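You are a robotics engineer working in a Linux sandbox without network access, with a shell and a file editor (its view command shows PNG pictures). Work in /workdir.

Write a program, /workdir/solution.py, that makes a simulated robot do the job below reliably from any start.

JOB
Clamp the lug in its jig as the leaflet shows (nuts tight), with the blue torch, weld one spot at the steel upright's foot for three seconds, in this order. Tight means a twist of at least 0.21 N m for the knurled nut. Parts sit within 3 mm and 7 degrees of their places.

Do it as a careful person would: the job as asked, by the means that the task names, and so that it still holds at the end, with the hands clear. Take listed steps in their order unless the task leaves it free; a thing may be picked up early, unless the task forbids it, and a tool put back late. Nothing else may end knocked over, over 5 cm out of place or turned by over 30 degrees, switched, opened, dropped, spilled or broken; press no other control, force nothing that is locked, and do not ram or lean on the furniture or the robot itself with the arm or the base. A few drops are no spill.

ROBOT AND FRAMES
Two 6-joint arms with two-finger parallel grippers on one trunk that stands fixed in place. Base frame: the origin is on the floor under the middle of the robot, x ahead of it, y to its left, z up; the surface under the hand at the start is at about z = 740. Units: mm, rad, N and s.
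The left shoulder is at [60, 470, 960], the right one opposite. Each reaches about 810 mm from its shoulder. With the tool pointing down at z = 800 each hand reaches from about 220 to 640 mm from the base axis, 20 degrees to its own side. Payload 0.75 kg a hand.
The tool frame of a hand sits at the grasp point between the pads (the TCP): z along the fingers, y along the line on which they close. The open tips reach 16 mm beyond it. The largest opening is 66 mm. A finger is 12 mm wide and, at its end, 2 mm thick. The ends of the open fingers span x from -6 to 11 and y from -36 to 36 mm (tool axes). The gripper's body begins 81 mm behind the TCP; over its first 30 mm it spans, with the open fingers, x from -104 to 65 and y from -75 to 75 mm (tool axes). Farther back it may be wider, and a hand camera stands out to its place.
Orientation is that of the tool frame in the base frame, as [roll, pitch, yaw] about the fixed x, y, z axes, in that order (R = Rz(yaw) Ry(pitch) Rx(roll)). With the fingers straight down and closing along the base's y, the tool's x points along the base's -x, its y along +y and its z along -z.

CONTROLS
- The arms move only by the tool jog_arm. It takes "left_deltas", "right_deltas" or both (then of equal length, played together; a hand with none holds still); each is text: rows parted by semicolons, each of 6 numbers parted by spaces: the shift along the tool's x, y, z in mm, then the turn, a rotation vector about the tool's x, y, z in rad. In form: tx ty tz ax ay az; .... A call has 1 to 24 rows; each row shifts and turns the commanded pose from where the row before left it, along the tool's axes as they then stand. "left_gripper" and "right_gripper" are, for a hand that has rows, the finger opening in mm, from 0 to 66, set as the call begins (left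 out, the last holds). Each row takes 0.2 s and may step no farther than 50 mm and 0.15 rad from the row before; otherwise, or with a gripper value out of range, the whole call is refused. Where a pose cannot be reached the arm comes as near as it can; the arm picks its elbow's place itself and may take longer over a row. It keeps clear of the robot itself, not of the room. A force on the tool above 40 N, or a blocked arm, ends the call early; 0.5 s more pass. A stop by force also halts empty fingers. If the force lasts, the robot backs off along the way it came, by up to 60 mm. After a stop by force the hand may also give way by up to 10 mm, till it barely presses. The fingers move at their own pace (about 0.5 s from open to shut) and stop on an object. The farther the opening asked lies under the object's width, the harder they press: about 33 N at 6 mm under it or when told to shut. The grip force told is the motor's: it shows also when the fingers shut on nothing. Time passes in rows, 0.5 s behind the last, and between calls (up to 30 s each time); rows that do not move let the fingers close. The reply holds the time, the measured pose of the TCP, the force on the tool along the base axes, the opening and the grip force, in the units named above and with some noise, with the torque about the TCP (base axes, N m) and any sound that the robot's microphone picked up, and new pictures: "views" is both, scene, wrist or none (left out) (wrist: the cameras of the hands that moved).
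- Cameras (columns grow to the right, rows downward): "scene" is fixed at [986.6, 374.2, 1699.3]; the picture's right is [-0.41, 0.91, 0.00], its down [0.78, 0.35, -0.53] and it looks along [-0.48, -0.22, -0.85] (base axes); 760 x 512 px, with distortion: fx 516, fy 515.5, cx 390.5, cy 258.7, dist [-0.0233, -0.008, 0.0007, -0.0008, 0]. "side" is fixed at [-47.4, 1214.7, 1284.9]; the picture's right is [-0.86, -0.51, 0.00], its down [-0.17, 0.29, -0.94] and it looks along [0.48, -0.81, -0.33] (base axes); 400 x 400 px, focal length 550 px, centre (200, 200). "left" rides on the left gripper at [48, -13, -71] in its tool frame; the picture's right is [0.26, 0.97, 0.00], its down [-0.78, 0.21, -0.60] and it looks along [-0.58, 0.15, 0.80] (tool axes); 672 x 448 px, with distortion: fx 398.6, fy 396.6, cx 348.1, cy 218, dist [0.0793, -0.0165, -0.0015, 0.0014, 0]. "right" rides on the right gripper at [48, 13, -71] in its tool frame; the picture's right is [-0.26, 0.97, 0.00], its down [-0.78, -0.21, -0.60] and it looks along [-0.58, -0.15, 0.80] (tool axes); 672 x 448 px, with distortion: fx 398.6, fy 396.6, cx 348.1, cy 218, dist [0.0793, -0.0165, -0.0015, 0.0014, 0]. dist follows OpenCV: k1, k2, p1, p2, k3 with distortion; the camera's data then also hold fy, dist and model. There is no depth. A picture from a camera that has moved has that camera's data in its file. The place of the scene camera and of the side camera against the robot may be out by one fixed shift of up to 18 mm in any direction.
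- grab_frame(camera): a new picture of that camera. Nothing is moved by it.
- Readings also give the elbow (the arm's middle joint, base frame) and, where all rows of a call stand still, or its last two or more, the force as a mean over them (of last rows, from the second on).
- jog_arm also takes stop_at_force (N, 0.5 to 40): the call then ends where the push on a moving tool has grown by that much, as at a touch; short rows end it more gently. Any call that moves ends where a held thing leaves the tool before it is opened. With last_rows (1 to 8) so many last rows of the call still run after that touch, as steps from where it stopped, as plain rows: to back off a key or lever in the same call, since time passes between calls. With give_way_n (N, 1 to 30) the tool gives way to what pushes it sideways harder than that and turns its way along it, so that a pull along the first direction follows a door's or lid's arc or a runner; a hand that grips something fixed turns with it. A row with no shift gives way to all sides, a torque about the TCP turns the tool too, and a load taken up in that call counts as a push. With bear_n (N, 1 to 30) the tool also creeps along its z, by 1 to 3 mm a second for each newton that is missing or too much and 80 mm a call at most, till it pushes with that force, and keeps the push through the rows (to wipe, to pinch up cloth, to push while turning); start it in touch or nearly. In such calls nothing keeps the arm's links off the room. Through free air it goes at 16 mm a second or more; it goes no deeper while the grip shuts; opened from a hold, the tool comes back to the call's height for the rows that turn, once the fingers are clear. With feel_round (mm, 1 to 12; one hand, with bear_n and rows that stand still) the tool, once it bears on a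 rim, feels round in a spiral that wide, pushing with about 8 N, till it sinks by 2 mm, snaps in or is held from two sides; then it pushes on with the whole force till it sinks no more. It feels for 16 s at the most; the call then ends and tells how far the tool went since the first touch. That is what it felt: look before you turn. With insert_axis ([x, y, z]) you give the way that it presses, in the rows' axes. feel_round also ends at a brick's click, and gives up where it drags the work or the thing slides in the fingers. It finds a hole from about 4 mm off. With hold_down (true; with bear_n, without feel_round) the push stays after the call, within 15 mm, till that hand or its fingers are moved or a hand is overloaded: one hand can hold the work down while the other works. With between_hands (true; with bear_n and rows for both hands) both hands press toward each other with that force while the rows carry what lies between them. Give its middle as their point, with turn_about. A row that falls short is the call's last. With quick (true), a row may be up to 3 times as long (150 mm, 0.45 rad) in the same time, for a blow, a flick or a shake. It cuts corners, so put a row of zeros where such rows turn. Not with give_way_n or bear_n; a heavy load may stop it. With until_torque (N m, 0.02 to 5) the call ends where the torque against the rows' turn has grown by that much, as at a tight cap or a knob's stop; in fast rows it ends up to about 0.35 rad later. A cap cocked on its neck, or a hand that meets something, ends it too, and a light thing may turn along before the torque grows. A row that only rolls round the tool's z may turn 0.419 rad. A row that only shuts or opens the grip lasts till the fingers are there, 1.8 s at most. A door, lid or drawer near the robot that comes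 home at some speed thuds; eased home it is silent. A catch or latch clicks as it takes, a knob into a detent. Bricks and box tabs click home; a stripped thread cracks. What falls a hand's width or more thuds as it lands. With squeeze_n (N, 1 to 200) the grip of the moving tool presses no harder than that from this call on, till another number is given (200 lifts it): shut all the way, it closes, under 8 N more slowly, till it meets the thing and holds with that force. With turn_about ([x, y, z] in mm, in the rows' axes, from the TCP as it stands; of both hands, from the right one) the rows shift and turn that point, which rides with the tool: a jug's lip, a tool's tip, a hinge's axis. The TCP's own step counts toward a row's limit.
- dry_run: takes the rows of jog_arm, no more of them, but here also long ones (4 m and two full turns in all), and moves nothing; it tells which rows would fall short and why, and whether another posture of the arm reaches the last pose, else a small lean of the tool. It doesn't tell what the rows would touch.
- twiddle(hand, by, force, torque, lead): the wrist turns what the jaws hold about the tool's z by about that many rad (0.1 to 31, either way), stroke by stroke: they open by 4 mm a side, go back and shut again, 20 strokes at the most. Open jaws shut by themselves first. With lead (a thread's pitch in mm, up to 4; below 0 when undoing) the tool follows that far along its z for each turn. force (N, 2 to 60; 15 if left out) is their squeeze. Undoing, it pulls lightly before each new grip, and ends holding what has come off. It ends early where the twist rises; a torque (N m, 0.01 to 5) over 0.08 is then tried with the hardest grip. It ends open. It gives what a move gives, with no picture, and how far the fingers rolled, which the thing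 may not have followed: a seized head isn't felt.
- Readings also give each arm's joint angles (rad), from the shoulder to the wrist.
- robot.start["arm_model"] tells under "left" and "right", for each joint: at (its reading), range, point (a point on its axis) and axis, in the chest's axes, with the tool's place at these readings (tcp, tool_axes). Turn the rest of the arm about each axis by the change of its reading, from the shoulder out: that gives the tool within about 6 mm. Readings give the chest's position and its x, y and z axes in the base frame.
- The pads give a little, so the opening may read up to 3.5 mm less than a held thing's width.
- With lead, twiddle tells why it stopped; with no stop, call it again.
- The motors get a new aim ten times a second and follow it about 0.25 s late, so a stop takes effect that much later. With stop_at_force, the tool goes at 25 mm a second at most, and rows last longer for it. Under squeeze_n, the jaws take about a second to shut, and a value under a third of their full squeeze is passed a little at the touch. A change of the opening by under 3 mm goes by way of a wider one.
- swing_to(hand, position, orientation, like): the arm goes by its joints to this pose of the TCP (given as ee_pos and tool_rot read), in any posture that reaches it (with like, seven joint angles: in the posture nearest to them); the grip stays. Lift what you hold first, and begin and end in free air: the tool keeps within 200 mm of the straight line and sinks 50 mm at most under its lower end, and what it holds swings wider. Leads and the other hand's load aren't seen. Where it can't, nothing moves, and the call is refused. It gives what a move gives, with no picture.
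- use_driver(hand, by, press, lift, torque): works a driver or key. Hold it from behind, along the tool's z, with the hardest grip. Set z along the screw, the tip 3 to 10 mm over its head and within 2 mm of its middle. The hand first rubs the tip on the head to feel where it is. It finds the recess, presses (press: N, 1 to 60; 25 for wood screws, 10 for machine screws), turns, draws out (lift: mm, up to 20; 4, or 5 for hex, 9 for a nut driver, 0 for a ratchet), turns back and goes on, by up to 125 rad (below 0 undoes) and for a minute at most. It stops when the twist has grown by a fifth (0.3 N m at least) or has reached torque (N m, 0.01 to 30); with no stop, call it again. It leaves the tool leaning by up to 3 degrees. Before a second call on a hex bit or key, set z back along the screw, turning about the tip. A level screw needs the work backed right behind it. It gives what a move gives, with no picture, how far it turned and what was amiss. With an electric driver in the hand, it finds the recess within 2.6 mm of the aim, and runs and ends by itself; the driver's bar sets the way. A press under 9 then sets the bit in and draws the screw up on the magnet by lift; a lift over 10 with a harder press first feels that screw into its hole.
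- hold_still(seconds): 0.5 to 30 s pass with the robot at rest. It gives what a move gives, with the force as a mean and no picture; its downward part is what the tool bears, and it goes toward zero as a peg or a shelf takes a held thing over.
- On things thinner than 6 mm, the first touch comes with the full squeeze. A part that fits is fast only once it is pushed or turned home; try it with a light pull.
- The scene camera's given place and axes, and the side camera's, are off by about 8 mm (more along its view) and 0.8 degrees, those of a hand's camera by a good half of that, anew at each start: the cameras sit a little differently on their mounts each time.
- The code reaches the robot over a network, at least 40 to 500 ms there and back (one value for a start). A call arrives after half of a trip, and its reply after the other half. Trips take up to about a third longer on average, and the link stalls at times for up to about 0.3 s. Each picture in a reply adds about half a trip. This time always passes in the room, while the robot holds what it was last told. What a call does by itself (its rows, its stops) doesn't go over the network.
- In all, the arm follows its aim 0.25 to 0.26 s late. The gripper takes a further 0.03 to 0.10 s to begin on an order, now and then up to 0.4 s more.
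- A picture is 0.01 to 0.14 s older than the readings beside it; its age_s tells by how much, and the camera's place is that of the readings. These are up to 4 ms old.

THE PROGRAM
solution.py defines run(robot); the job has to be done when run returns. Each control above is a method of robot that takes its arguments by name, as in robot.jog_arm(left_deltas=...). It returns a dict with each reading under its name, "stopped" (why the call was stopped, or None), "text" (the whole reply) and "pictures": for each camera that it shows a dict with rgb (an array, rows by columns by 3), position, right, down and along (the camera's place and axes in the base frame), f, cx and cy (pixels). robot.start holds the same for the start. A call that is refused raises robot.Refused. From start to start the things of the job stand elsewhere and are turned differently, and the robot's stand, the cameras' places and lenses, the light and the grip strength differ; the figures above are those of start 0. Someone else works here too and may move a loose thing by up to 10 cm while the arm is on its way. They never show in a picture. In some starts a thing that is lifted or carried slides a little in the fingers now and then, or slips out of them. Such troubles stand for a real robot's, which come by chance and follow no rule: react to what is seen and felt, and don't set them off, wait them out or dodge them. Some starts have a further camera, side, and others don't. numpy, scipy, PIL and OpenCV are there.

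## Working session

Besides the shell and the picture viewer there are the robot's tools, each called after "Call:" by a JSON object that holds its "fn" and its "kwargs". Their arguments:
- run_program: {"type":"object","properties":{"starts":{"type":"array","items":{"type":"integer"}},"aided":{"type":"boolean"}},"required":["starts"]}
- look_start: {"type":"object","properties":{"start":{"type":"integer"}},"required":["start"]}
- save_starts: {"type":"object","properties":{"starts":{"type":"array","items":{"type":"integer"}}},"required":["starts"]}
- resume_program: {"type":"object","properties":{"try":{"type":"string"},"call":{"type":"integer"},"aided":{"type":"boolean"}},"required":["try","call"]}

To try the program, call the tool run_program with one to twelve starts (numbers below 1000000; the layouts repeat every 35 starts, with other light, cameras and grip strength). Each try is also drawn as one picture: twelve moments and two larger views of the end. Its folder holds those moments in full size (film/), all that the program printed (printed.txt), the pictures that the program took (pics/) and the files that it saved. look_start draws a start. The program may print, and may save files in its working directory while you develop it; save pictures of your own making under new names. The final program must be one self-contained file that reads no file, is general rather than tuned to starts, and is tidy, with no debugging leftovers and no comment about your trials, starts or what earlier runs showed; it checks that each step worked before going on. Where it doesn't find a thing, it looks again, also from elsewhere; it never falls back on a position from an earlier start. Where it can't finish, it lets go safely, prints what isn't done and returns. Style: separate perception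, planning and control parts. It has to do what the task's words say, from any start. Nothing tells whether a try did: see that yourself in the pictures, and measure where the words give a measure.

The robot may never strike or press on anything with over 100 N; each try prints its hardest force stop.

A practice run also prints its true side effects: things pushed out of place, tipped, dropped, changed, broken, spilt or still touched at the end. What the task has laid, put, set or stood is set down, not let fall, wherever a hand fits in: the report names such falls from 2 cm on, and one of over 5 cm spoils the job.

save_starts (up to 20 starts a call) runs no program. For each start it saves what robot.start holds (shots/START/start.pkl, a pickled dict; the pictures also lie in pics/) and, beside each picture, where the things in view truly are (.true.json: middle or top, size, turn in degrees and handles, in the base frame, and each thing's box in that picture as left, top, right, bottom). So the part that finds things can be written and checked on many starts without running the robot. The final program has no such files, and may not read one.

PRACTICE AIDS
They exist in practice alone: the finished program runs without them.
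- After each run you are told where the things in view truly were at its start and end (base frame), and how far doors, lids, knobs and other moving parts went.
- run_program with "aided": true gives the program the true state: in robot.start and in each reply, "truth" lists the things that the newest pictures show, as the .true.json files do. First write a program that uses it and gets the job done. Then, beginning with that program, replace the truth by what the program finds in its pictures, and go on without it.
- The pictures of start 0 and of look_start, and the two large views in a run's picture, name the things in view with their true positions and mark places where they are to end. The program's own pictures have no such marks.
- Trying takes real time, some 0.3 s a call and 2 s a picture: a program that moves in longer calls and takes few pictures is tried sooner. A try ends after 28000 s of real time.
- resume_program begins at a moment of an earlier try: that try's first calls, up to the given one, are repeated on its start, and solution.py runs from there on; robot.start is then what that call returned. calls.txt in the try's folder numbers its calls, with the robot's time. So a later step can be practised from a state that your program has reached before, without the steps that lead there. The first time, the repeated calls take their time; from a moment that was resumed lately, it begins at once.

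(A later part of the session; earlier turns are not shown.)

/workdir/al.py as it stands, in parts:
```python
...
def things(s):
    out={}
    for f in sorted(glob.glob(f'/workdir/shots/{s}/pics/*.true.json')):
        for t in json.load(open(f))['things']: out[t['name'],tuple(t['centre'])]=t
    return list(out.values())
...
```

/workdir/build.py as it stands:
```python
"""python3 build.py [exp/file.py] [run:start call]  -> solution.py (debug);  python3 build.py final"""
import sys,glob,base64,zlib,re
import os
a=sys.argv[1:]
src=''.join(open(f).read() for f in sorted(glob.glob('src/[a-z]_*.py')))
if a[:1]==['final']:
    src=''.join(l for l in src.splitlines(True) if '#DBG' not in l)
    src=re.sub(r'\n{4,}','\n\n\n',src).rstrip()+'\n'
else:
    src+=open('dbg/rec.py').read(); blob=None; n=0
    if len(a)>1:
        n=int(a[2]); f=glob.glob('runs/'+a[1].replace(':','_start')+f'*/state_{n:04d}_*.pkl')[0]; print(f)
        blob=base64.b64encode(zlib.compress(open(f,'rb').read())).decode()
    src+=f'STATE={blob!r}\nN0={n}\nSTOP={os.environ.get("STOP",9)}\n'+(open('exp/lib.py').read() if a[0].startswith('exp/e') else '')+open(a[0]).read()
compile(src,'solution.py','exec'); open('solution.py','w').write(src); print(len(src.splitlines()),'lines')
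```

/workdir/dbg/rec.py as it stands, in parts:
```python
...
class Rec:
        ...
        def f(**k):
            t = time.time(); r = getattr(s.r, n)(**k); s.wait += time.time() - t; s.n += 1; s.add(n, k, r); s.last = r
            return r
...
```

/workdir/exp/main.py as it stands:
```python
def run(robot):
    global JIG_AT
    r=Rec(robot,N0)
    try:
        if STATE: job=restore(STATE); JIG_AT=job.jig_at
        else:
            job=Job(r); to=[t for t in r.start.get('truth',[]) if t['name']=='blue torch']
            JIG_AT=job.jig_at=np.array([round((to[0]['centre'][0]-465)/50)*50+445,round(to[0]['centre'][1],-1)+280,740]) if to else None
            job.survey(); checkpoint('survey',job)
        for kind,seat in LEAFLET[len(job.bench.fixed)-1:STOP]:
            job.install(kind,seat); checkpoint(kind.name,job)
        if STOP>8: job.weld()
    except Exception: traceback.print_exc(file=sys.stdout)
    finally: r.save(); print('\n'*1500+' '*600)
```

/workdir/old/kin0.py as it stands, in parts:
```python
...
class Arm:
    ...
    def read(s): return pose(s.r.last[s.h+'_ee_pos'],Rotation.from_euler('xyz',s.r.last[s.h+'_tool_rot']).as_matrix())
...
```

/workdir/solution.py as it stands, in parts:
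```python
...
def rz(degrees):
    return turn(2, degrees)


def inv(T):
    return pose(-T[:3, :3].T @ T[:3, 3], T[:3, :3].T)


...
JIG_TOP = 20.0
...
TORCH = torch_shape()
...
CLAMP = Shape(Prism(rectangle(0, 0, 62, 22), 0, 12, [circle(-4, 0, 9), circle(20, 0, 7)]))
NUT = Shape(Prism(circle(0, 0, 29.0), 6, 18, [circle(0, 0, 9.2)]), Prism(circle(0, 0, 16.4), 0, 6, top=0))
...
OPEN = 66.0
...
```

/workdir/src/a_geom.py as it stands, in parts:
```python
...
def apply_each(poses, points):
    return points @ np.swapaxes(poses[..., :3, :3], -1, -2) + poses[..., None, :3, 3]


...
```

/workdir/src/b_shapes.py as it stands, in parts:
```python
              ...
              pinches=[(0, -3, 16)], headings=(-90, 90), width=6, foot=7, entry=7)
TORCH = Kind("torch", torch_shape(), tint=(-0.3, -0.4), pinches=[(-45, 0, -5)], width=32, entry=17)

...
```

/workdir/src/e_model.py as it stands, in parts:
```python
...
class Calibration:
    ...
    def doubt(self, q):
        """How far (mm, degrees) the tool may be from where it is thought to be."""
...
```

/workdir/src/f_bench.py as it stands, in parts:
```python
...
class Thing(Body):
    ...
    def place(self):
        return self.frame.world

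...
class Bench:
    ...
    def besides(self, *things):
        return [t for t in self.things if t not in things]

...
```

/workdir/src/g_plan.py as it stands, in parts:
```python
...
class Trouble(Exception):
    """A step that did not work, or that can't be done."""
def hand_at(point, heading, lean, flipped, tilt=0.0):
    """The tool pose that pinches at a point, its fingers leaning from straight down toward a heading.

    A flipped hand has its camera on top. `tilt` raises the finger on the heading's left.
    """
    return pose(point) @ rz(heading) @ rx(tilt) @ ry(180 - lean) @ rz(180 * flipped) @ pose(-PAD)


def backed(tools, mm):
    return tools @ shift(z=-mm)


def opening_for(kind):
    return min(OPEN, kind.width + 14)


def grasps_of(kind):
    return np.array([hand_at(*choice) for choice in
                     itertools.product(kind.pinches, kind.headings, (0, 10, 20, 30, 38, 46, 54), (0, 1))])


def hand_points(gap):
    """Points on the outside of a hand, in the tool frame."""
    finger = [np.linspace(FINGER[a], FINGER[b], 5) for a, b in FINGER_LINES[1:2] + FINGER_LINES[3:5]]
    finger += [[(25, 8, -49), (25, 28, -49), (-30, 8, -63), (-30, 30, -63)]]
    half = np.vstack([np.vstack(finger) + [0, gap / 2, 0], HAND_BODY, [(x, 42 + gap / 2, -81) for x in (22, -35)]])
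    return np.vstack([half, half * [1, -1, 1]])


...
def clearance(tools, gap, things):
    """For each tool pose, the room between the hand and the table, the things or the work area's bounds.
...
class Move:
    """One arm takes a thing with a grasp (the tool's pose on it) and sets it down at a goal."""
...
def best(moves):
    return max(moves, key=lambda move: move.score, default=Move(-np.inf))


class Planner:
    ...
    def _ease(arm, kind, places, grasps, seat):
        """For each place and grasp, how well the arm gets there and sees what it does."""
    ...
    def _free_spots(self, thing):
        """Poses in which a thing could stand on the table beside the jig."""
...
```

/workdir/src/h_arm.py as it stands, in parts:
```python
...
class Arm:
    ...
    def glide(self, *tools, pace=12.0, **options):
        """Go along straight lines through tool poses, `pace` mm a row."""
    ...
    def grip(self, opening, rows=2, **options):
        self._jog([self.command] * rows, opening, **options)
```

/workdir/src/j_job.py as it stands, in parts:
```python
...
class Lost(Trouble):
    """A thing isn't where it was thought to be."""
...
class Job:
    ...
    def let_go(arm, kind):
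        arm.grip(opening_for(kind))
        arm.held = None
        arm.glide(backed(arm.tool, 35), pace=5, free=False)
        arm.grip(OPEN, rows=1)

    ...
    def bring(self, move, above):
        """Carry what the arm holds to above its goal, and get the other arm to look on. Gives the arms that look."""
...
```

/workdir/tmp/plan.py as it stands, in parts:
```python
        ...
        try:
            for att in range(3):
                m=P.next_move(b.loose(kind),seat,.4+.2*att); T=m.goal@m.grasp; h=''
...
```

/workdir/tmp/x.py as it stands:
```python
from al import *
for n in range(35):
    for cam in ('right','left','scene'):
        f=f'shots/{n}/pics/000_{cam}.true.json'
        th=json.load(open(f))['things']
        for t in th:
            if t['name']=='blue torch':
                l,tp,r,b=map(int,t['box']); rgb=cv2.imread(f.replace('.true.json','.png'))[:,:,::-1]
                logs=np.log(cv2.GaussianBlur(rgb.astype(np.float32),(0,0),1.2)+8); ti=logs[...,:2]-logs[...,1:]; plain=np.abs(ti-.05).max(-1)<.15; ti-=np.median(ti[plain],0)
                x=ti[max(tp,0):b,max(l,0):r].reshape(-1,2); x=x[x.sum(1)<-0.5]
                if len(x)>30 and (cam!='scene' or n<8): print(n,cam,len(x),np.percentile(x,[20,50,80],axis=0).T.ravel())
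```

```bash
cd /workdir; sed -i "s/if t\['name'\]=='blue torch':/if t['name']=='blue torch' and 'box' in t:/" tmp/x.py; python3 - < tmp/x.py; STOP=9 python3 build.py exp/main.py
```

```text
0 right 1040 [-0.38 -0.3  -0.25 -0.5  -0.45 -0.4 ]
0 scene 642 [-0.35 -0.32 -0.26 -0.47 -0.45 -0.39]
1 right 1494 [-0.4  -0.32 -0.24 -0.51 -0.46 -0.41]
1 scene 259 [-0.34 -0.27 -0.22 -0.48 -0.41 -0.36]
2 right 1386 [-0.37 -0.32 -0.22 -0.49 -0.46 -0.38]
2 scene 155 [-0.3  -0.26 -0.22 -0.44 -0.4  -0.36]
3 scene 144 [-0.35 -0.31 -0.24 -0.48 -0.45 -0.39]
4 right 813 [-0.38 -0.31 -0.24 -0.5  -0.45 -0.39]
4 scene 609 [-0.31 -0.24 -0.19 -0.45 -0.39 -0.35]
5 right 1159 [-0.37 -0.32 -0.24 -0.49 -0.46 -0.4 ]
5 scene 459 [-0.37 -0.34 -0.26 -0.5  -0.47 -0.4 ]
6 right 1953 [-0.37 -0.32 -0.26 -0.49 -0.46 -0.4 ]
6 scene 560 [-0.32 -0.31 -0.25 -0.46 -0.45 -0.39]
7 right 729 [-0.36 -0.28 -0.23 -0.49 -0.44 -0.39]
7 scene 271 [-0.34 -0.29 -0.22 -0.47 -0.43 -0.37]
8 right 4475 [-0.41 -0.36 -0.23 -0.52 -0.49 -0.39]
9 right 1495 [-0.37 -0.33 -0.26 -0.49 -0.47 -0.41]
10 right 1581 [-0.37 -0.31 -0.24 -0.5  -0.46 -0.41]
11 right 1077 [-0.36 -0.31 -0.25 -0.5  -0.46 -0.4 ]
12 right 1412 [-0.35 -0.31 -0.26 -0.49 -0.46 -0.42]
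13 right 5435 [-0.37 -0.34 -0.26 -0.49 -0.47 -0.41]
14 right 2660 [-0.35 -0.31 -0.25 -0.49 -0.45 -0.4 ]
15 right 1879 [-0.38 -0.3  -0.22 -0.49 -0.44 -0.37]
16 right 396 [-0.37 -0.32 -0.24 -0.5  -0.47 -0.4 ]
17 right 1989 [-0.37 -0.32 -0.24 -0.49 -0.46 -0.4 ]
18 right 1126 [-0.36 -0.32 -0.25 -0.49 -0.46 -0.4 ]
19 right 845 [-0.37 -0.3  -0.24 -0.5  -0.45 -0.4 ]
20 right 3217 [-0.39 -0.3  -0.22 -0.5  -0.45 -0.38]
21 right 239 [-0.35 -0.3  -0.23 -0.5  -0.46 -0.4 ]
22 right 1185 [-0.39 -0.31 -0.23 -0.51 -0.46 -0.4 ]
23 right 497 [-0.38 -0.33 -0.25 -0.5  -0.47 -0.41]
25 right 664 [-0.34 -0.3  -0.23 -0.48 -0.44 -0.39]
26 right 628 [-0.38 -0.31 -0.24 -0.51 -0.47 -0.41]
27 right 2043 [-0.36 -0.32 -0.26 -0.49 -0.46 -0.41]
28 right 2160 [-0.36 -0.32 -0.26 -0.49 -0.46 -0.42]
29 right 1086 [-0.37 -0.29 -0.23 -0.5  -0.45 -0.41]
30 right 608 [-0.35 -0.31 -0.25 -0.48 -0.45 -0.39]
31 right 4957 [-0.38 -0.33 -0.25 -0.5  -0.47 -0.41]
32 right 4585 [-0.36 -0.32 -0.27 -0.49 -0.46 -0.42]
33 right 2110 [-0.38 -0.33 -0.26 -0.5  -0.47 -0.4 ]
34 right 1606 [-0.38 -0.32 -0.25 -0.51 -0.46 -0.41]
1755 lines
```

```bash
cd /workdir; sed -i 's/tint=(-0.3, -0.4)/tint=(-0.32, -0.46)/' src/b_shapes.py; STOP=0 python3 build.py exp/main.py
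```

```text
1755 lines
```

Call:
{"fn": "run_program", "kwargs": {"starts": [3,2], "aided": true}}

```text
start 3: the program ran to its end; ended at 89 s after 44 calls; force stops 0; side effects: none; picture: runs/011_start3/film.png
truly, at the start (base frame, mm): slotted plate middle [493.0, 375.0, 764.0], turned -82.0 degrees; steel upright middle [579.0, 447.0, 785.0], turned 8.0 degrees; gusset middle [588.0, 388.0, 771.0], turned -82.0 degrees; strap clamp middle [416.0, 175.0, 746.0], turned -29.0 degrees; gusset middle [596.0, 328.0, 771.0], turned -82.0 degrees; strap clamp middle [586.0, 111.0, 746.0], turned -24.0 degrees; knurled nut middle [351.0, -180.0, 749.0], turned 107.0 degrees; knurled nut middle [356.0, -412.0, 749.0], turned 103.0 degrees; blue torch middle [515.0, -311.0, 796.0], turned -90.0 degrees; blue torch trigger middle [515.0, -310.0, 835.0], slid to -0.0 (shut 0.0, open 5.0); slotted board middle [542.0, 382.0, 750.0], turned -82.0 degrees
truly, at the end (base frame, mm): slotted plate middle [493.0, 375.0, 764.0], turned -82.0 degrees; steel upright middle [579.0, 447.0, 785.0], turned 8.0 degrees; gusset middle [588.0, 388.0, 771.0], turned -82.0 degrees; strap clamp middle [416.0, 175.0, 746.0], turned -29.0 degrees; gusset middle [596.0, 328.0, 771.0], turned -82.0 degrees; strap clamp middle [586.0, 111.0, 746.0], turned -24.0 degrees; knurled nut middle [351.0, -180.0, 749.0], turned 107.0 degrees; knurled nut middle [356.0, -412.0, 749.0], turned 103.0 degrees; blue torch middle [515.0, -311.0, 796.0], turned -90.0 degrees; blue torch trigger middle [515.0, -310.0, 835.0], slid to -0.0 (shut 0.0, open 5.0); slotted board middle [542.0, 382.0, 750.0], turned -82.0 degrees; blue torch hose middle [669.0, -461.0, 756.0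]; leaflet middle [779.0, 183.0, 873.0], turned -88.0 degrees
truly, parts that move: blue torch trigger slides from 0 (shut) to 5 (open) mm: -0 at the start, -0 to -0 on the way, -0 at the end; tack welder switch turns from 0 (shut) to 90 (open) degrees: 90 at the start, 90 to 90 on the way, 90 at the end
 0.83 423 0.80 723 TRUE [ 47. 412.  10.] -82.0 0
36 locate clamp [-81.26 204.13 0.5 -0.01 -0.02 -29.53] moved [ 0.11 0.21 0.5 -0.01 -0.02 0.47] 0.91 113 0.91 113 TRUE [-79. 205.   6.] -29.0 0
44 locate clamp [ 90.14 139. -1.64 0.04 -0.02 -24. ] moved [ 0.83 0.35 -1.64 0.03 -0.03 1. ] 0.86 82 0.86 82 TRUE [ 91. 141.   6.] -24.0 0
== checkpoint survey call 44 t=88
calls 44 pics 24 wait 72 total 88

start 2: the program ran to its end; ended at 18 s after 6 calls; force stops 1, the hardest at 40 N; side effects: none; picture: runs/011_start2/film.png
truly, at the start (base frame, mm): slotted plate middle [530.0, 316.0, 764.0], turned -82.0 degrees; steel upright middle [615.0, 389.0, 785.0], turned 8.0 degrees; gusset middle [624.0, 329.0, 771.0], turned -82.0 degrees; strap clamp middle [574.0, 165.0, 746.0], turned -158.0 degrees; gusset middle [633.0, 270.0, 771.0], turned -82.0 degrees; strap clamp middle [489.0, 80.0, 746.0], turned 160.0 degrees; knurled nut middle [344.0, -206.0, 749.0], turned 81.0 degrees; knurled nut middle [298.0, -400.0, 749.0], turned 177.0 degrees; blue torch middle [465.0, -361.0, 796.0], turned -90.0 degrees; blue torch trigger middle [465.0, -360.0, 835.0], slid to -0.0 (shut 0.0, open 5.0)
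truly, at the end (base frame, mm): slotted plate middle [530.0, 316.0, 764.0], turned -82.0 degrees; steel upright middle [615.0, 389.0, 785.0], turned 8.0 degrees; gusset middle [624.0, 329.0, 771.0], turned -82.0 degrees; strap clamp middle [574.0, 165.0, 746.0], turned -158.0 degrees; gusset middle [633.0, 270.0, 771.0], turned -82.0 degrees; strap clamp middle [489.0, 80.0, 746.0], turned 160.0 degrees; knurled nut middle [344.0, -206.0, 749.0], turned 81.0 degrees; knurled nut middle [298.0, -400.0, 749.0], turned 177.0 degrees; blue torch middle [464.0, -361.0, 796.0], turned -90.0 degrees; blue torch hose middle [619.0, -511.0, 756.0]; slotted board middle [579.0, 323.0, 750.0], turned -82.0 degrees
truly, parts that move: blue torch trigger slides from 0 (shut) to 5 (open) mm: -0 at the start, -0 to -0 on the way, -0 at the end
y", line 1325, in swing
    self.follow(postures[:-1] + [0.7 * postures[-1] + 0.3 * last_but_one, postures[-1]], **options)
    ~~~~~~~~~~~^^^^^^^^^^^^^^^^^^^^^^^^^^^^^^^^^^^^^^^^^^^^^^^^^^^^^^^^^^^^^^^^^^^^^^^^^^^^^^^^^^^^
  File "solution.py", line 1311, in follow
    raise Trouble(f"the {self.hand} arm was held up")
<run_path>.Trouble: the right arm was held up
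calls 6 pics 6 wait 12 total 16
```

```bash
cd /workdir; for s in 3 2; do grep -v '^ *$' runs/011_start$s/printed.txt | cut -c1-220; done; cat runs/011_start2/calls.txt | cut -c1-200
```

```text
3 find_jig 0.89 306
5 watch right moved [ 2.95 1.44 -0.16 0.34 1.67 0.61] ['0.84 327', '0.84 327'] F [5.9 5.3 0.6]
7 watch right moved [ 2.36 -1.06 2.82 1.09 -0.51 -0.46] ['0.80 434', '0.80 434'] F [ 0.7 -0.2 2.5]
9 watch right moved [-0.48 0.98 1.79 0.49 -0.08 -0.34] ['0.89 379', '0.89 379'] F [-0.4 -0.8 19.9]
11 watch right moved [ 0.92 1.18 0.39 -0.16 0.13 0.05] ['0.87 277', '0.87 277'] F [0.2 0.8 2.6]
13 watch right moved [-0.05 1. 0.6 -0.18 0.14 0.03] ['0.88 254', '0.88 254'] F [1.6 0.7 3. ]
13 terms [-0.61 -0.21 0.32 2.47 1.44 -1.63 -0.08 -0.07] [ 7. 2.67 0.15 0.04 -0.03 0.15 -0.1 ] [ 47.21 8.71 -62.42]
15 locate torch [ 20.73 -280.01 76.09 -0.18 -0.41 90.21] moved [ 1.9 3.8 0.09 0.14 -0.38 0.21] 0.64 251 0.62 428 TRUE [  20. -281.   56.] -90.0 0
15 locate nut [ 38.31 -326.59 0.  0.  0.  0. ] moved [0. 0. 0. 0. 0. 0.] 0.00 0 0.00 0 TRUE [-139. -382.    9.] 103.0 0
15 locate nut [-137.18 -380.65 0.04 -0.01 -0.01 0. ] moved [ 0.29 -0.41 0.04 -0.01 -0.01 0. ] 0.73 13 0.73 13 TRUE [-139. -382.    9.] 103.0 0
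17 locate nut [-134.77 -387.16 -0.02 0.01 0.01 0. ] moved [-3.01 2.87 -0.02 0.01 0.01 0. ] 0.57 31 0.57 31 TRUE [-139. -382.    9.] 103.0 0
21 locate nut [-142.42 -148.95 -2.85 -0.08 -0.01 -0. ] moved [ 0.39 1. -2.85 -0.08 -0.01 -0. ] 0.77 77 0.77 77 TRUE [-144. -150.    9.] 107.0 0
24 watch left moved [-10.12 -5.25 -1.85 -3.28 -0.68 6.47] ['0.67 267', '0.67 267'] F [-0.5 0.5 1.7]
27 watch left moved [10.52 0.69 4.37 -0.79 2.77 -2.43] ['0.75 433', '0.75 433'] F [ 0.5 -0.2 1.2]
29 watch left moved [ 2.17 0.2 0.34 0.09 0.45 -0.43] ['0.76 444', '0.76 444'] F [ 6.2 -3.1 -4. ]
31 watch left moved [ 1.43 0.06 0.2 0.05 0.28 -0.27] ['0.76 445', '0.76 445'] F [ 6.3 -2.5 -3.9]
34 watch left moved [ 2.15 1.64 1.69 -0.13 0.16 -0.27] ['0.87 239', '0.87 239'] F [0.9 0.1 2. ]
34 terms [ 0.11 0.35 -0.38 -0.42 -1.55 -5.82 -0.21 -0.04] [-7.89 7.78 0.15 0.49 -0.1 -0.53 -0.35] [ 46.66 -11.99 -70.63]
36 locate board [ 45.63 411.74 -0.68 0.22 -0.04 -82.27] moved [ 2.38 3.55 -0.68 0.13 -0.16 2.73] 0.83 423 0.80 723 TRUE [ 47. 412.  10.] -82.0 0
36 locate clamp [-81.26 204.13 0.5 -0.01 -0.02 -29.53] moved [ 0.11 0.21 0.5 -0.01 -0.02 0.47] 0.91 113 0.91 113 TRUE [-79. 205.   6.] -29.0 0
44 locate clamp [ 90.14 139. -1.64 0.04 -0.02 -24. ] moved [ 0.83 0.35 -1.64 0.03 -0.03 1. ] 0.86 82 0.86 82 TRUE [ 91. 141.   6.] -24.0 0
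== checkpoint survey call 44 t=88
calls 44 pics 24 wait 72 total 88
3 find_jig 0.92 275
5 watch right moved [-1.87 1.06 1.68 0.75 -0.32 2.46] ['0.90 350', '0.90 350'] F [7.1 6.3 0.1]
6 STOP right stopped in row 18 (right hand): the force on the tool passed its limit at 40 N (the readings are from after the stop); the commanded pose is now the measured one []
Traceback (most recent call last):
  File "solution.py", line 1750, in run
    job.survey(); checkpoint('survey',job)
    ~~~~~~~~~~^^
  File "solution.py", line 1440, in survey
    self.calibrate(arm)
    ~~~~~~~~~~~~~~^^^^^
  File "solution.py", line 1412, in calibrate
    arm.travel(self.planner.lesson(arm), opening=OPEN)
    ~~~~~~~~~~^^^^^^^^^^^^^^^^^^^^^^^^^^^^^^^^^^^^^^^^
  File "solution.py", line 1328, in travel
    self.swing(*route(self, self.wanted, posture), **options)
    ~~~~~~~~~~^^^^^^^^^^^^^^^^^^^^^^^^^^^^^^^^^^^^^^^^^^^^^^^
  File "solution.py", line 1325, in swing
    self.follow(postures[:-1] + [0.7 * postures[-1] + 0.3 * last_but_one, postures[-1]], **options)
    ~~~~~~~~~~~^^^^^^^^^^^^^^^^^^^^^^^^^^^^^^^^^^^^^^^^^^^^^^^^^^^^^^^^^^^^^^^^^^^^^^^^^^^^^^^^^^^^
  File "solution.py", line 1311, in follow
    raise Trouble(f"the {self.hand} arm was held up")
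<run_path>.Trouble: the right arm was held up
calls 6 pics 6 wait 12 total 16
1 3.6 s jog_arm
2 8.1 s jog_arm
3 8.3 s grab_frame
4 11.5 s jog_arm
5 11.8 s grab_frame
6 17.5 s jog_arm
```

View /workdir/runs/011_start2/film.png

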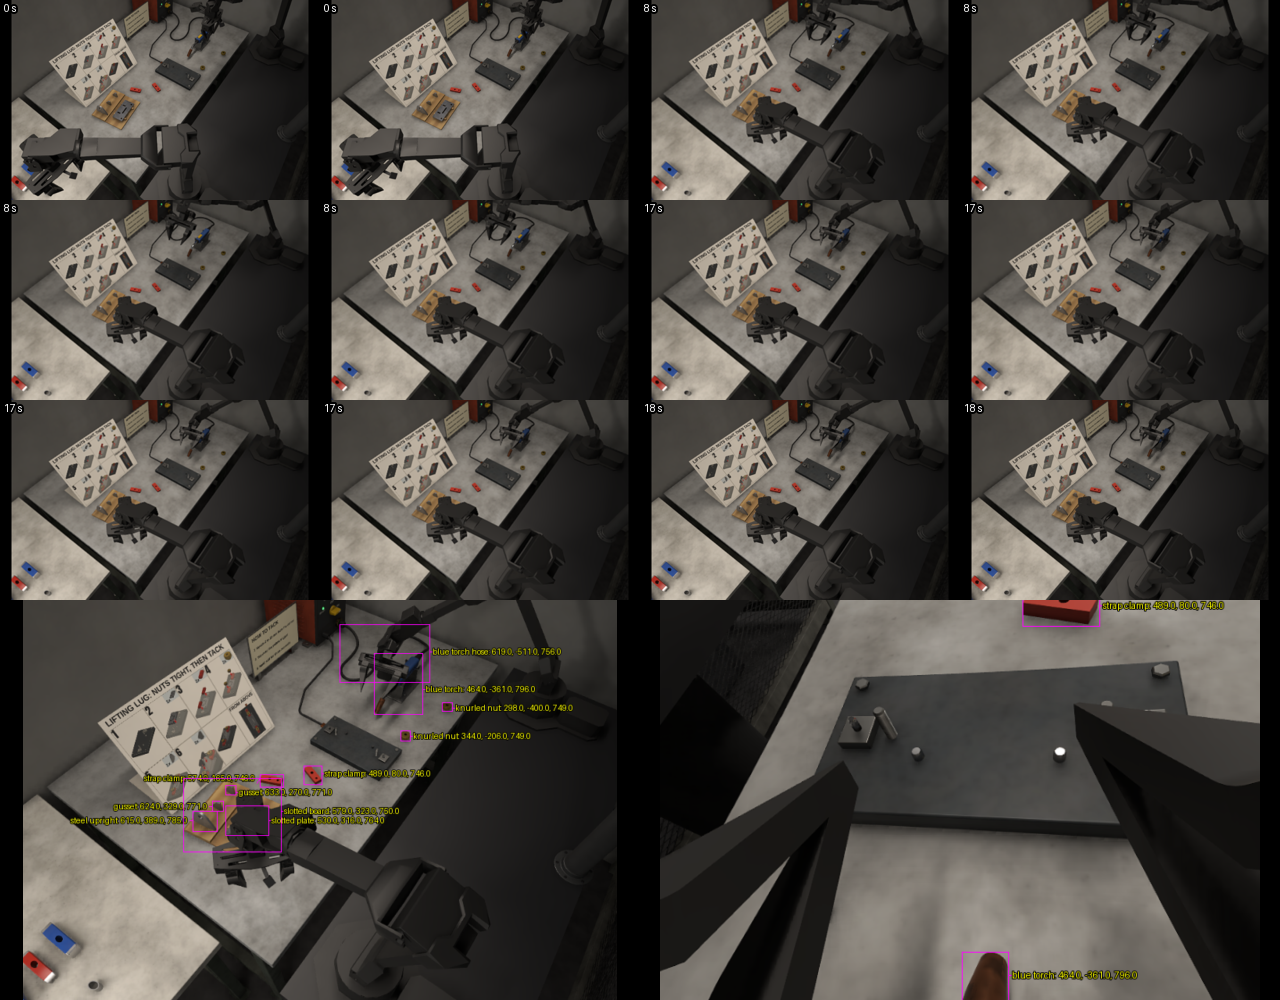

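```bash
cd /workdir; cat > sub.py <<'E'
def sub(p,*pairs):
    p='/workdir/src/'+[f for f in __import__('os').listdir('/workdir/src') if f.startswith(p+'_')][0] if len(p)==1 else p
    s=open(p).read()
    for a,b in zip(pairs[::2],pairs[1::2]):
        assert s.count(a)==1,(s.count(a),a)
        s=s.replace(a,b)
    open(p,'w').write(s)
E
python3 - <<'E'
from sub import sub
sub('g','''STANDOFF = 10.0''','''TALLEST = 125.0  # no thing in the work area reaches this high
STANDOFF = 10.0''',
'''def eye_poses(arm, target, elevations, distances, things):
    """Tool poses from which an arm's camera sees a point: the poses, their postures and the joints' margins."""''',
'''def eye_poses(arm, target, elevations, distances, things=(), floor=TALLEST):
    """Tool poses from which an arm's camera sees a point: the poses, their postures and the joints' margins."""''',
'''    good = margins > 0.12
''','''    good = (margins > 0.12) & (apply_each(tools, hand_points(OPEN))[..., 2].min(1) > floor)
''',
'''(88, 75, 62, 50), (distance,), self.bench.things)''','''(88, 75, 62, 50), (distance,))''',
'''        sure = arm.calibration.doubt(arm.q)[0] < 3
        _, postures, margins = eye_poses(arm, (0, 0, JIG_TOP), (80, 60, 45), (230,) if sure else (300,), self.bench.things)
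''','''        sure = bool(arm.calibration.sightings)
        _, postures, margins = eye_poses(arm, (0, 0, JIG_TOP), (80, 68, 56, 45), (230, 260) if sure else (300,))
''',
'''(190, 240, 300), things)''','''(190, 240, 300), things, 0)''',
'''    final: bool = True
''','''    final: bool = True
    square: bool = True  # otherwise the thing is taken by its ends or askew, and may turn in the fingers
''',
'''    def next_move(''','''    def _tug(self, arm, thing):
        """A move that brings a thing nearer which no hand can take squarely."""
        kind, spots = thing.kind, self._free_spots(thing)
        grasps = np.vstack([rz(skew) @ grasps_of(kind)[:14 * len(kind.headings)] for skew in SKEWS])
        scores = self._ease(arm, kind, thing.place[None], grasps, False)[0]
        scores[clearance(thing.place @ grasps, OPEN, self.bench.besides(thing)) < 0.3] = -np.inf
        scores -= np.repeat([*SKEWS.values()], len(grasps) // len(SKEWS))
        grasp = grasps[scores.argmax()]
        there = np.min([self._ease(arm, kind, spots, rz(skew) @ grasp[None], False)[:, 0] for skew in (-30, 0, 30)], 0)
        there += self._ease(arm, kind, spots, grasps_of(kind), False).max(1)
        there -= np.linalg.norm(spots[:, :3, 3] - thing.place[:3, 3], axis=1) / 500
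        return Move(min(scores.max(), there.max()), arm, thing, grasp, spots[there.argmax()], False, False)

    def next_move(''',
'''        if move.score == -np.inf:
            raise Trouble(f"no hand can bring''','''        if move.score == -np.inf and things[0].kind is CLAMP:
            move = best(self._tug(arm, thing) for thing in things for arm in self.arms)
        if move.score == -np.inf:
            raise Trouble(f"no hand can bring''',
'''STANDOFF = 10.0  # from the nozzle to the corner
''','''STANDOFF = 10.0  # from the nozzle to the corner
SKEWS = {-30: 0.4, -20: 0.25, -10: 0.1, 10: 0.1, 20: 0.25, 30: 0.4, 90: 0.5}  # grasps off the square, and their costs
''')
sub('j','''pace=4, opening=opening_for(kind))
        arm.glide(backed(tool, 3)''','''pace=4, opening=opening_for(kind) if move.square else OPEN)
        arm.glide(backed(tool, 3)''',
'''        if not -4 < arm.gap - kind.width < 2:
            self.let_go(arm, kind)''','''        if arm.gap < kind.width - 4 or move.square and arm.gap > kind.width + 2:
            self.let_go(arm)''',
'''    def let_go(arm, kind):
        arm.grip(opening_for(kind))''','''    def let_go(arm):
        arm.grip(arm.gap + 14)''',
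'''            self.let_go(arm, kind)
            thing.rest_at''','''            self.let_go(arm)
            thing.rest_at''',
'self.let_go(arm, NUT)','self.let_go(arm)','self.let_go(arm, TORCH)','self.let_go(arm)',
'''        arms = self.bring(move, entry + 25)
        try:
''','''        arms = self.bring(move, entry + 25)
        if not move.square:
            arm.glide(move.goal @ inv(arm.hold), pace=2, free=False)
            self.let_go(arm)
            raise Lost(thing)
        try:
''','for attempt in range(6):','for attempt in range(8):')
E
sed -i 's/for att in range(3)/for att in range(4)/; s/if m.final else .>.)/if m.final else ">" if m.square else "~")/' tmp/plan.py
N='[1,4,16,21,29,32,33]' python3 - < tmp/plan.py
```

```text
1 [495. -30.] pL46f:0.35 cL30f:0.59>cR38f:0.59 cL30:0.30~cL20f:0.77 nR38f:0.93 (R38/84) nR30f:1.00 (R0/150) uL38f:0.62 gL38:0.35 gL20f:0.96>gL46f:0.96 w1.01 6s
4 [495. -30.] pL46f:0.35 cL38f:0.45~cL30f:0.47>cR30f:0.47 cL38f:-0.20~cL20f:0.78 nR38f:0.93 (R38/84) nR30f:1.00 (R0/150) uL20f:0.98>uR38f:1.00 gL0f:0.64>gL46f:0.64 gL20f:0.96>gL46f:0.96 w1.01 8s
16 [445. -80.] pL10f:0.81>pR10f:0.81 cR30f:0.83 cL38f:0.23~cL38f:0.61 nR30f:1.00 (R10/144) nR38f:1.00 (R0/150) uL10f:0.68>uR38f:1.00 gL20f:0.71>gL46f:0.71 gL20f:0.97>gL46f:0.97 w0.97 6s
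21 [445.  20.] pL20f:0.97 cL30f:0.74 cL38f:0.28~cL30f:1.00 nR38f:0.93 (L30/108) nR20f:0.99 (L0/144) uL20f:0.99 gL20f:0.99 gL20f:0.99 w1.05 4s
29 [545.  20.] pL38f:0.54 cL38f:0.90~cL30f:-0.26>cL54:-0.26 cL38f:1.00 nR20f:0.39>nL46f:0.39 (L46/42) nR30f:1.00 (L20/144) uL0:0.87>uL46f:0.87 gL0f:0.38>gL46f:0.38 gL20f:0.88>gL46f:0.88 w1.04 11s
32 [545.  20.] pL38f:0.54 cL10f:-0.26>cL54:-0.26 FAIL-clamp nR38f:0.39>nL46f:0.39 (L46/42) nR30f:1.00 (L20/144) uL10:0.87>uL46f:0.87 gL10:0.38>gL46f:0.38 gL10:0.88>gL46f:0.88 w1.04 10s
33 [495.  20.] pL30f:0.82 cL46:0.33 cL38f:0.40~cL20f:0.99 nR38f:0.58 (L38/78) nR30f:1.00 (L0/150) uL20f:0.77 gL30f:0.82 gL20f:0.99 w1.05 7s
```

```bash
cd /workdir; python3 - <<'E'
from sub import sub
sub('g','''        grasps = np.vstack([rz(skew) @ grasps_of(kind)[:14 * len(kind.headings)] for skew in SKEWS])
''','''        grasps = np.array([hand_at((0, 0, 8), heading + skew, lean, flipped)
                           for skew, heading, lean, flipped in itertools.product(SKEWS, kind.headings, LEANS, (0, 1))])
''','''SKEWS = {-30: 0.4, -20: 0.25, -10: 0.1, 10: 0.1, 20: 0.25, 30: 0.4, 90: 0.5}  # grasps off the square, and their costs
''','''LEANS = (0, 10, 20, 30, 38, 46, 54)
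SKEWS = np.array([-40, -30, -20, -10, 10, 20, 30, 40, 90])
''','''np.repeat([*SKEWS.values()], len''','''np.repeat(np.abs(SKEWS).clip(0, 35) / 70, len''',
'''    return np.array([hand_at(*choice) for choice in
                     itertools.product(kind.pinches, kind.headings, (0, 10, 20, 30, 38, 46, 54), (0, 1))])''',
'''    return np.array([hand_at(*choice) for choice in itertools.product(kind.pinches, kind.headings, LEANS, (0, 1))])''',
'''self.arms, (0, 10, 20, 30, 38, 46, 54), (0, 1)''','''self.arms, LEANS, (0, 1)''')
E
N='[4,32]' python3 - < tmp/plan.py;  STOP=5 python3 build.py exp/main.py
```

```text
4 [495. -30.] pL46f:0.35 cL38f:0.47~cL20f:0.47>cR30f:0.47 cL38f:-0.19~cL20f:0.78 nR38f:0.93 (R38/84) nR30f:1.00 (R0/150) uL20f:0.98>uR38f:1.00 gL0f:0.64>gL46f:0.64 gL20f:0.96>gL46f:0.96 w1.01 9s
32 [545.  20.] pL38f:0.54 cL10f:-0.26>cL54:-0.26 FAIL-clamp nR38f:0.39>nL46f:0.39 (L46/42) nR30f:1.00 (L20/144) uL10:0.87>uL46f:0.87 gL10:0.38>gL46f:0.38 gL10:0.88>gL46f:0.88 w1.04 10s
1778 lines
```

Call:
{"fn": "run_program", "kwargs": {"starts": [4,9], "aided": true}}

```text
start 4: the program ran to its end; ended at 282 s after 141 calls; force stops 0; side effects: lj plate is still touched; picture: runs/012_start4/film.png
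truly, at the start (base frame, mm): slotted plate middle [442.0, 354.0, 764.0], turned -78.0 degrees; steel upright middle [523.0, 433.0, 785.0], turned 12.0 degrees; gusset middle [536.0, 374.0, 771.0], turned -78.0 degrees; strap clamp middle [565.0, 139.0, 746.0], turned -129.0 degrees; gusset middle [549.0, 316.0, 771.0], turned -78.0 degrees; strap clamp middle [651.0, 71.0, 746.0], turned -133.0 degrees; knurled nut middle [346.0, -262.0, 749.0], turned -117.0 degrees; knurled nut middle [421.0, -440.0, 749.0], turned 150.0 degrees; blue torch middle [515.0, -310.0, 796.0], turned -90.0 degrees; blue torch trigger middle [515.0, -310.0, 835.0], slid to -0.0 (shut 0.0, open 5.0); slotted board middle [491.0, 365.0, 750.0], turned -78.0 degrees
truly, at the end (base frame, mm): slotted plate middle [497.0, -29.0, 772.0], turned 0.0 degrees; steel upright middle [523.0, 433.0, 785.0], turned 12.0 degrees; gusset middle [536.0, 374.0, 771.0], turned -78.0 degrees; strap clamp middle [565.0, 139.0, 746.0], turned -129.0 degrees; gusset middle [549.0, 316.0, 771.0], turned -78.0 degrees; strap clamp middle [651.0, 71.0, 746.0], turned -133.0 degrees; knurled nut middle [346.0, -262.0, 749.0], turned -117.0 degrees; knurled nut middle [421.0, -440.0, 749.0], turned 150.0 degrees; blue torch middle [515.0, -310.0, 796.0], turned -90.0 degrees; blue torch trigger middle [515.0, -310.0, 835.0], slid to -0.0 (shut 0.0, open 5.0); slotted board middle [491.0, 365.0, 750.0], turned -78.0 degrees; blue torch hose middle [670.0, -461.0, 756.0]; leaflet middle [858.0, 175.0, 873.0], turned -83.0 degrees
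truly, parts that move: blue torch trigger slides from 0 (shut) to 5 (open) mm: -0 at the start, -0 to -0 on the way, -0 at the end; tack welder switch turns from 0 (shut) to 90 (open) degrees: 90 at the start, 90 to 90 on the way, 90 at the end
     ~~~~~~~~~~~~~^^^^^^
  File "solution.py", line 1577, in set_down
    self.lower(arms, self.bench.fixed, move.goal, entry)
    ~~~~~~~~~~^^^^^^^^^^^^^^^^^^^^^^^^^^^^^^^^^^^^^^^^^^
  File "solution.py", line 1565, in lower
    raise Trouble(f"the {thing.kind.name} does not go down onto its seat")
<run_path>.Trouble: the plate does not go down onto its seat
calls 141 pics 79 wait 267 total 303

start 9: the program ran to its end; ended at 86 s after 45 calls; force stops 0; side effects: none; picture: runs/012_start9/film.png
truly, at the start (base frame, mm): slotted plate middle [491.0, 432.0, 764.0], turned -121.0 degrees; steel upright middle [603.0, 435.0, 785.0], turned -31.0 degrees; gusset middle [573.0, 383.0, 771.0], turned -121.0 degrees; strap clamp middle [456.0, 208.0, 746.0], turned -33.0 degrees; gusset middle [543.0, 331.0, 771.0], turned -121.0 degrees; strap clamp middle [535.0, 187.0, 746.0], turned 109.0 degrees; knurled nut middle [400.0, -100.0, 749.0], turned -173.0 degrees; knurled nut middle [430.0, -233.0, 749.0], turned -32.0 degrees; blue torch middle [565.0, -261.0, 796.0], turned -90.0 degrees; blue torch trigger middle [565.0, -260.0, 835.0], slid to -0.0 (shut 0.0, open 5.0)
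truly, at the end (base frame, mm): slotted plate middle [498.0, 434.0, 764.0], turned -121.0 degrees; steel upright middle [603.0, 435.0, 785.0], turned -31.0 degrees; gusset middle [573.0, 383.0, 771.0], turned -121.0 degrees; strap clamp middle [456.0, 208.0, 746.0], turned -33.0 degrees; gusset middle [543.0, 331.0, 771.0], turned -121.0 degrees; strap clamp middle [535.0, 187.0, 746.0], turned 109.0 degrees; knurled nut middle [400.0, -100.0, 749.0], turned -173.0 degrees; knurled nut middle [430.0, -233.0, 749.0], turned -32.0 degrees; blue torch middle [565.0, -261.0, 796.0], turned -90.0 degrees; slotted board middle [534.0, 406.0, 750.0], turned -121.0 degrees; blue torch trigger middle [565.0, -260.0, 835.0], slid to -0.0 (shut 0.0, open 5.0); leaflet middle [826.0, 269.0, 873.0], turned -86.0 degrees
truly, parts that move: blue torch trigger slides from 0 (shut) to 5 (open) mm: -0 at the start, -0 to -0 on the way, -0 at the end; tack welder switch turns from 0 (shut) to 90 (open) degrees: 90 at the start, 90 to 90 on the way, 90 at the end
", line 1344, in swing
    self.follow(postures[:-1] + [0.7 * postures[-1] + 0.3 * last_but_one, postures[-1]], **options)
    ~~~~~~~~~~~^^^^^^^^^^^^^^^^^^^^^^^^^^^^^^^^^^^^^^^^^^^^^^^^^^^^^^^^^^^^^^^^^^^^^^^^^^^^^^^^^^^^
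  File "solution.py", line 1330, in follow
    raise Trouble(f"the {self.hand} arm was held up")
<run_path>.Trouble: the left arm was held up
calls 45 pics 22 wait 68 total 81
```

```bash
cd /workdir; cat > pr <<'E'
#!/bin/bash
# pr 012:4 [from [to]]
d=runs/$(echo $1 | sed 's/:/_start/'); d=$(ls -d $d ${d}_* 2>/dev/null | head -1)
grep -v '^ *$' $d/printed.txt | grep -v '^ *~*^*$' | awk -v a=${2:-0} -v b=${3:-99999} '{ if ($1 ~ /^[0-9]+$/) n=$1; if (n>=a && n<=b) print }' | tr -d "'" | sed 's/  */ /g; s/\[ /[/g; s/ \]/]/g' | cut -c1-${W:-200}
E
chmod +x pr; ./pr 012:4 22 85; ./pr 012:9 22 | grep -v '^ '
```

```text
23 watch left moved [1.36 -0.28 -0.71 0.47 0.14 0.16] [0.76 371, 0.76 371] F [1.5 -0.4 2.1]
25 watch left moved [0.45 -0.43 0.26 0.19 0.14 -0.06] [0.76 374, 0.76 374] F [-3.2 3. 0.]
27 watch left moved [-1.38 -2.29 1.26 0.06 -0.05 0.13] [0.88 219, 0.88 219] F [0.6 -1.2 1.4]
27 terms [0.09 0. -0.57 -1.65 -1.02 -2.36 -0.16 0.] [-1.71 2.33 0.03 0.07 0.36 -0.6 -0.68] [54.42 -17.52 -78.81]
29 locate board [-1.44 395.4 -1.37 0.1 -0.29 -78.04] moved [-0.43 0.07 -1.37 -0.1 -0.26 1.96] 0.83 363 0.84 662 TRUE [-4. 395. 10.] -78.0 0
29 locate clamp [157.18 100.57 -0.28 0.11 -0.15 -133.05] moved [0.71 -0.25 -0.28 -0.08 -0.13 1.95] 0.94 83 0.94 83 TRUE [156. 101. 6.] -133.0 0
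29 locate clamp [71.54 169.02 -0.39 0.09 -0.01 -129.03] moved [-0.55 0.34 -0.39 0.02 -0.07 0.97] 0.93 52 0.93 52 TRUE [70. 169. 6.] -129.0 0
== checkpoint survey call 29 t=60
29 MOVE plate left final 0.2 head 0 lean 46 camz 0.7
31 locate plate [-47.84 385.89 19.7 0.26 -0.66 -77.77] moved [2.6 0.82 1.28 -0.1 -0.36 0.27] 0.90 336 0.89 688 TRUE [-53. 384. 24.] -78.0 0
33 locate plate [-47.99 386.4 19.12 -0.05 -0.35 -77.71] moved [-0.15 0.51 -0.57 -0.05 0.4 0.06] 0.93 423 0.92 704 TRUE [-53. 384. 24.] -78.0 0
39 gripped 57.7 [0.1 -0.31 -1.04 0.07 0.09 -0.01]
48 watch left moved [1.24 -2.15 2.28 0.74 -0.07 -0.08] [0.95 94, 0.93 668, 0.93 573] F [-5.4 9.6 -0.9]
48 watch right moved [-0.65 -0.82 -0.51 -0.41 -0.07 -0.1] [0.75 405, 0.79 615, 0.88 210] F [0.9 1.3 2.7]
48 plate [-0.66 1.49 46.47 1.45 0.99 0.31] slip [3.64 -0.02 -3.07 0.11 -0.15 0.02] TRUE [-1. 2. 50.] 0.0 1
48 LOWER [-0.66 1.49 26.47 1.45 0.99 0.31] 0 0
51 watch left moved [-0.08 -0.52 0.28 0.72 0.03 -0.07] [0.92 111, 0.92 685, 0.92 573] F [-0.5 0.6 -0.9]
51 watch right moved [0.06 0.09 0.16 0.05 0.03 -0.03] [0.75 328, 0.80 538, 0.88 210] F [0.9 1.3 2.7]
51 plate [0.2 1.29 27.42 0.89 0.2 -0.] slip [0.01 -0. -0.02 0.02 -0.03 0.02] TRUE [0. 2. 31.] 0.0 0
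51 LOWER [0.2 1.29 7.42 0.89 0.2 -0.] 0 0
54 watch left moved [-0.21 -0.13 0.09 0.34 -0.07 -0.17] [0.92 103, 0.93 678, 0.93 574] F [-8.6 12.1 8.6]
54 watch right moved [-0.17 0.27 0.24 0. -0.02 -0.03] [0.77 310, 0.81 523, 0.88 212] F [0.9 1.3 2.7]
54 plate [0.92 -1.2 25.96 0.52 -0.13 -0.31] slip [-0.05 -0.02 -0.04 -0.04 -0.71 0.09] TRUE [1. -1. 30.] 0.0 0
54 LOWER [0.92 -1.2 5.96 0.52 -0.13 -0.31] 0 0
57 watch left moved [-0.52 -0.34 0.18 0.39 -0.04 -0.17] [0.91 104, 0.93 683, 0.93 579] F [-6.3 3.5 8.]
57 watch right moved [-0.25 0.38 0.04 0.09 -0.02 0.] [0.79 320, 0.83 530, 0.88 209] F [0.9 1.3 2.7]
57 plate [0.99 -1.25 26. 0.52 -0.1 -0.29] slip [-0.06 0.01 -0.02 -0.09 -0.84 0.08] TRUE [1. -1. 30.] 0.0 0
57 LOWER [0.99 -1.25 6. 0.52 -0.1 -0.29] 0 0
60 watch left moved [-0.27 -0.34 0.2 0.4 -0.06 -0.2] [0.91 104, 0.92 687, 0.92 582] F [-6.5 8.3 6.6]
60 watch right moved [-0.24 0.64 0.01 0.06 -0.04 -0.01] [0.80 322, 0.83 531, 0.88 208] F [0.9 1.3 2.7]
60 plate [1.17 -0.99 26.07 0.35 -0.09 -0.66] slip [-0.1 0.02 -0.12 -0.34 -0.72 0.1] TRUE [1. 0. 30.] 0.0 0
60 LOWER [1.17 -0.99 6.07 0.35 -0.09 -0.66] 1 0
63 watch left moved [-0.48 -0.24 0.04 0.41 -0.02 -0.18] [0.92 104, 0.92 689, 0.92 584] F [-4.8 10.6 5.3]
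63 watch right moved [-0.19 0.61 -0.18 0.03 -0.05 -0.03] [0.81 320, 0.83 524, 0.87 204] F [0.9 1.3 2.7]
63 plate [1.22 -0.99 26.08 0.13 -0.08 -0.72] slip [-0.13 0.04 -0.15 -0.44 -0.74 0.03] TRUE [1. 0. 30.] 0.0 0
63 LOWER [1.22 -0.99 6.08 0.13 -0.08 -0.72] 2 0
67 watch left moved [-0.48 -0.25 -0.09 0.41 -0.05 -0.19] [0.92 103, 0.92 687, 0.92 583] F [-5.8 8.9 6.]
67 watch right moved [-0.2 0.37 0.15 0.02 -0.04 0.] [0.81 318, 0.83 523, 0.86 204] F [0.9 1.3 2.7]
67 plate [1.15 -1.44 26.12 -0.08 -0.12 -0.29] slip [-0.04 0. -0.02 -0.13 -0.73 -0.11] TRUE [1. -1. 30.] 0.0 1
67 LOWER [1.15 -1.44 6.12 -0.08 -0.12 -0.29] 3 0
70 watch left moved [-0.15 -0.32 0.07 0.35 -0. -0.2] [0.92 110, 0.92 693, 0.93 582] F [6. -10.3 -9.6]
70 watch right moved [-0.03 0.19 0.06 -0.02 -0.03 0.02] [0.82 319, 0.83 525, 0.86 205] F [0.9 1.3 2.7]
70 plate [-0.53 -0.36 26.03 0.49 -0.01 -0.32] slip [-0. 0.01 -0.01 -0. -0.07 -0.01] TRUE [-1. 0. 30.] 0.0 0
70 LOWER [-0.53 -0.36 6.03 0.49 -0.01 -0.32] 4 0
73 watch left moved [-0.49 -0.02 0.14 0.31 -0.03 -0.15] [0.92 106, 0.92 690, 0.92 583] F [-7.2 12.4 6.5]
73 watch right moved [-0.24 0.25 0.27 -0.01 -0.04 0.01] [0.82 313, 0.83 517, 0.86 203] F [0.9 1.3 2.7]
73 plate [0.48 -0.97 25.89 0.24 -0.23 -0.06] slip [-0.04 -0.01 0.01 -0.1 -0.44 -0.05] TRUE [0. 0. 30.] 0.0 0
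73 LOWER [0.48 -0.97 5.89 0.24 -0.23 -0.06] 4 0
76 watch left moved [-0.56 -0.28 0.11 0.29 -0.04 -0.14] [0.92 105, 0.92 684, 0.92 579] F [-9.5 16.9 6.6]
76 watch right moved [-0.12 0.26 0.22 -0.02 -0.02 0.04] [0.82 310, 0.85 510, 0.88 200] F [0.9 1.3 2.7]
76 plate [0.92 -1.01 25.94 0.21 -0. 0.1] slip [-0.07 0.01 -0.02 -0.16 -1.03 -0.08] TRUE [1. 0. 30.] 0.0 0
76 LOWER [0.92 -1.01 5.94 0.21 -0. 0.1] 5 0
79 watch left moved [-0.57 -0.25 0.05 0.3 -0.04 -0.14] [0.92 105, 0.92 683, 0.92 577] F [-5.6 11.4 4.1]
79 watch right moved [-0.01 0.19 0.16 -0.01 -0.01 0.05] [0.83 305, 0.85 505, 0.90 200] F [0.9 1.3 2.7]
79 plate [0.99 -1.29 25.9 -0.11 0.14 -0.17] slip [-0.05 -0. -0.05 -0.15 -0.97 -0.09] TRUE [1. -1. 30.] 0.0 1
79 LOWER [0.99 -1.29 5.9 -0.11 0.14 -0.17] 6 0
83 watch left moved [-0.84 -0.32 0.13 0.32 -0.04 -0.13] [0.93 103, 0.92 680, 0.92 576] F [-6.8 11.6 5.3]
83 watch right moved [0.19 0.16 -0.2 -0.05 0.03 0.06] [0.83 298, 0.85 500, 0.89 201] F [0.9 1.3 2.7]
83 plate [1.01 -1.37 25.98 -0.23 0.2 -0.11] slip [-0.05 0. -0.06 -0.12 -1.06 -0.17] TRUE [1. -1. 30.] 0.0 1
83 LOWER [1.01 -1.37 5.98 -0.23 0.2 -0.11] 7 0
22 locate nut [-143.14 -118.65 -0.48 -0.06 -0.01 0.] moved [-0.26 0.58 -0.48 -0.06 -0.01 0.] 0.83 54 0.83 54 TRUE [-145. -120. 9.] -173.0 0
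25 watch left moved [14.66 1.88 -1.09 0.28 1.46 0.1] [0.87 226, 0.87 226] F [-2.6 5.2 -0.4]
27 watch left moved [1.24 2.14 0.98 -0.82 -0.03 -0.51] [0.77 440, 0.77 440] F [1.3 -0.8 1.9]
29 watch left moved [0.2 0.55 -0.43 -0.26 0.01 -0.02] [0.80 414, 0.80 414] F [4.4 -2.1 -2.8]
31 watch left moved [-0.02 0.48 -0.1 -0.17 0.01 -0.02] [0.80 411, 0.80 411] F [-4.8 1.7 -0.1]
33 watch left moved [-0.3 0.5 0.13 0.03 0.01 0.07] [0.79 436, 0.79 436] F [1.2 -0.3 2.5]
33 terms [0.9 0.44 -0.85 -1.77 1.11 0.91 0.06 -0.07] [10.74 -1.18 -0.03 -0.87 -0.18 -0.1 -0.09] [53.7 -13.34 -70.79]
35 locate board [-8.84 386.82 -1.22 -0.27 -0.27 -120.7] moved [3.45 0.23 -1.22 -0.3 0.09 -0.7] 0.78 328 0.81 698 TRUE [-11. 386. 10.] -121.0 0
35 locate clamp [-7.99 166.52 1.02 -0.07 0.05 108.45] moved [-0.63 -0.02 1.02 -0.07 -0.02 -1.55] 0.95 95 0.95 95 TRUE [-10. 167. 6.] 109.0 0
35 locate clamp [-87.13 188.65 0.27 -0.04 0.02 -33.48] moved [0.66 0.29 0.27 -0.03 0.03 1.52] 0.93 107 0.93 107 TRUE [-89. 188. 6.] -33.0 0
== checkpoint survey call 35 t=65
35 MOVE plate left final 0.52 head 0 lean 46 camz 0.7
37 locate plate [-49.49 414.32 19.23 0.21 -0.49 -120.72] moved [2.32 1.87 0.52 0.04 -0.44 -0.02] 0.90 347 0.85 693 TRUE [-54. 412. 24.] -121.0 0
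39 locate plate [-49.83 414.83 19.09 -0.06 -0.05 -120.66] moved [-0.34 0.51 -0.15 0.21 0.38 0.07] 0.93 454 0.89 772 TRUE [-54. 412. 24.] -121.0 0
43 gripped 57.6 [0.07 -0.25 0.15 -0.07 -0.19 0.11]
45 STOP left stopped in row 9 (left hand): the held thing left the tool; the commanded pose is now the measured one []
Traceback (most recent call last):
<run_path>.Trouble: the left arm was held up
calls 45 pics 22 wait 68 total 81
```

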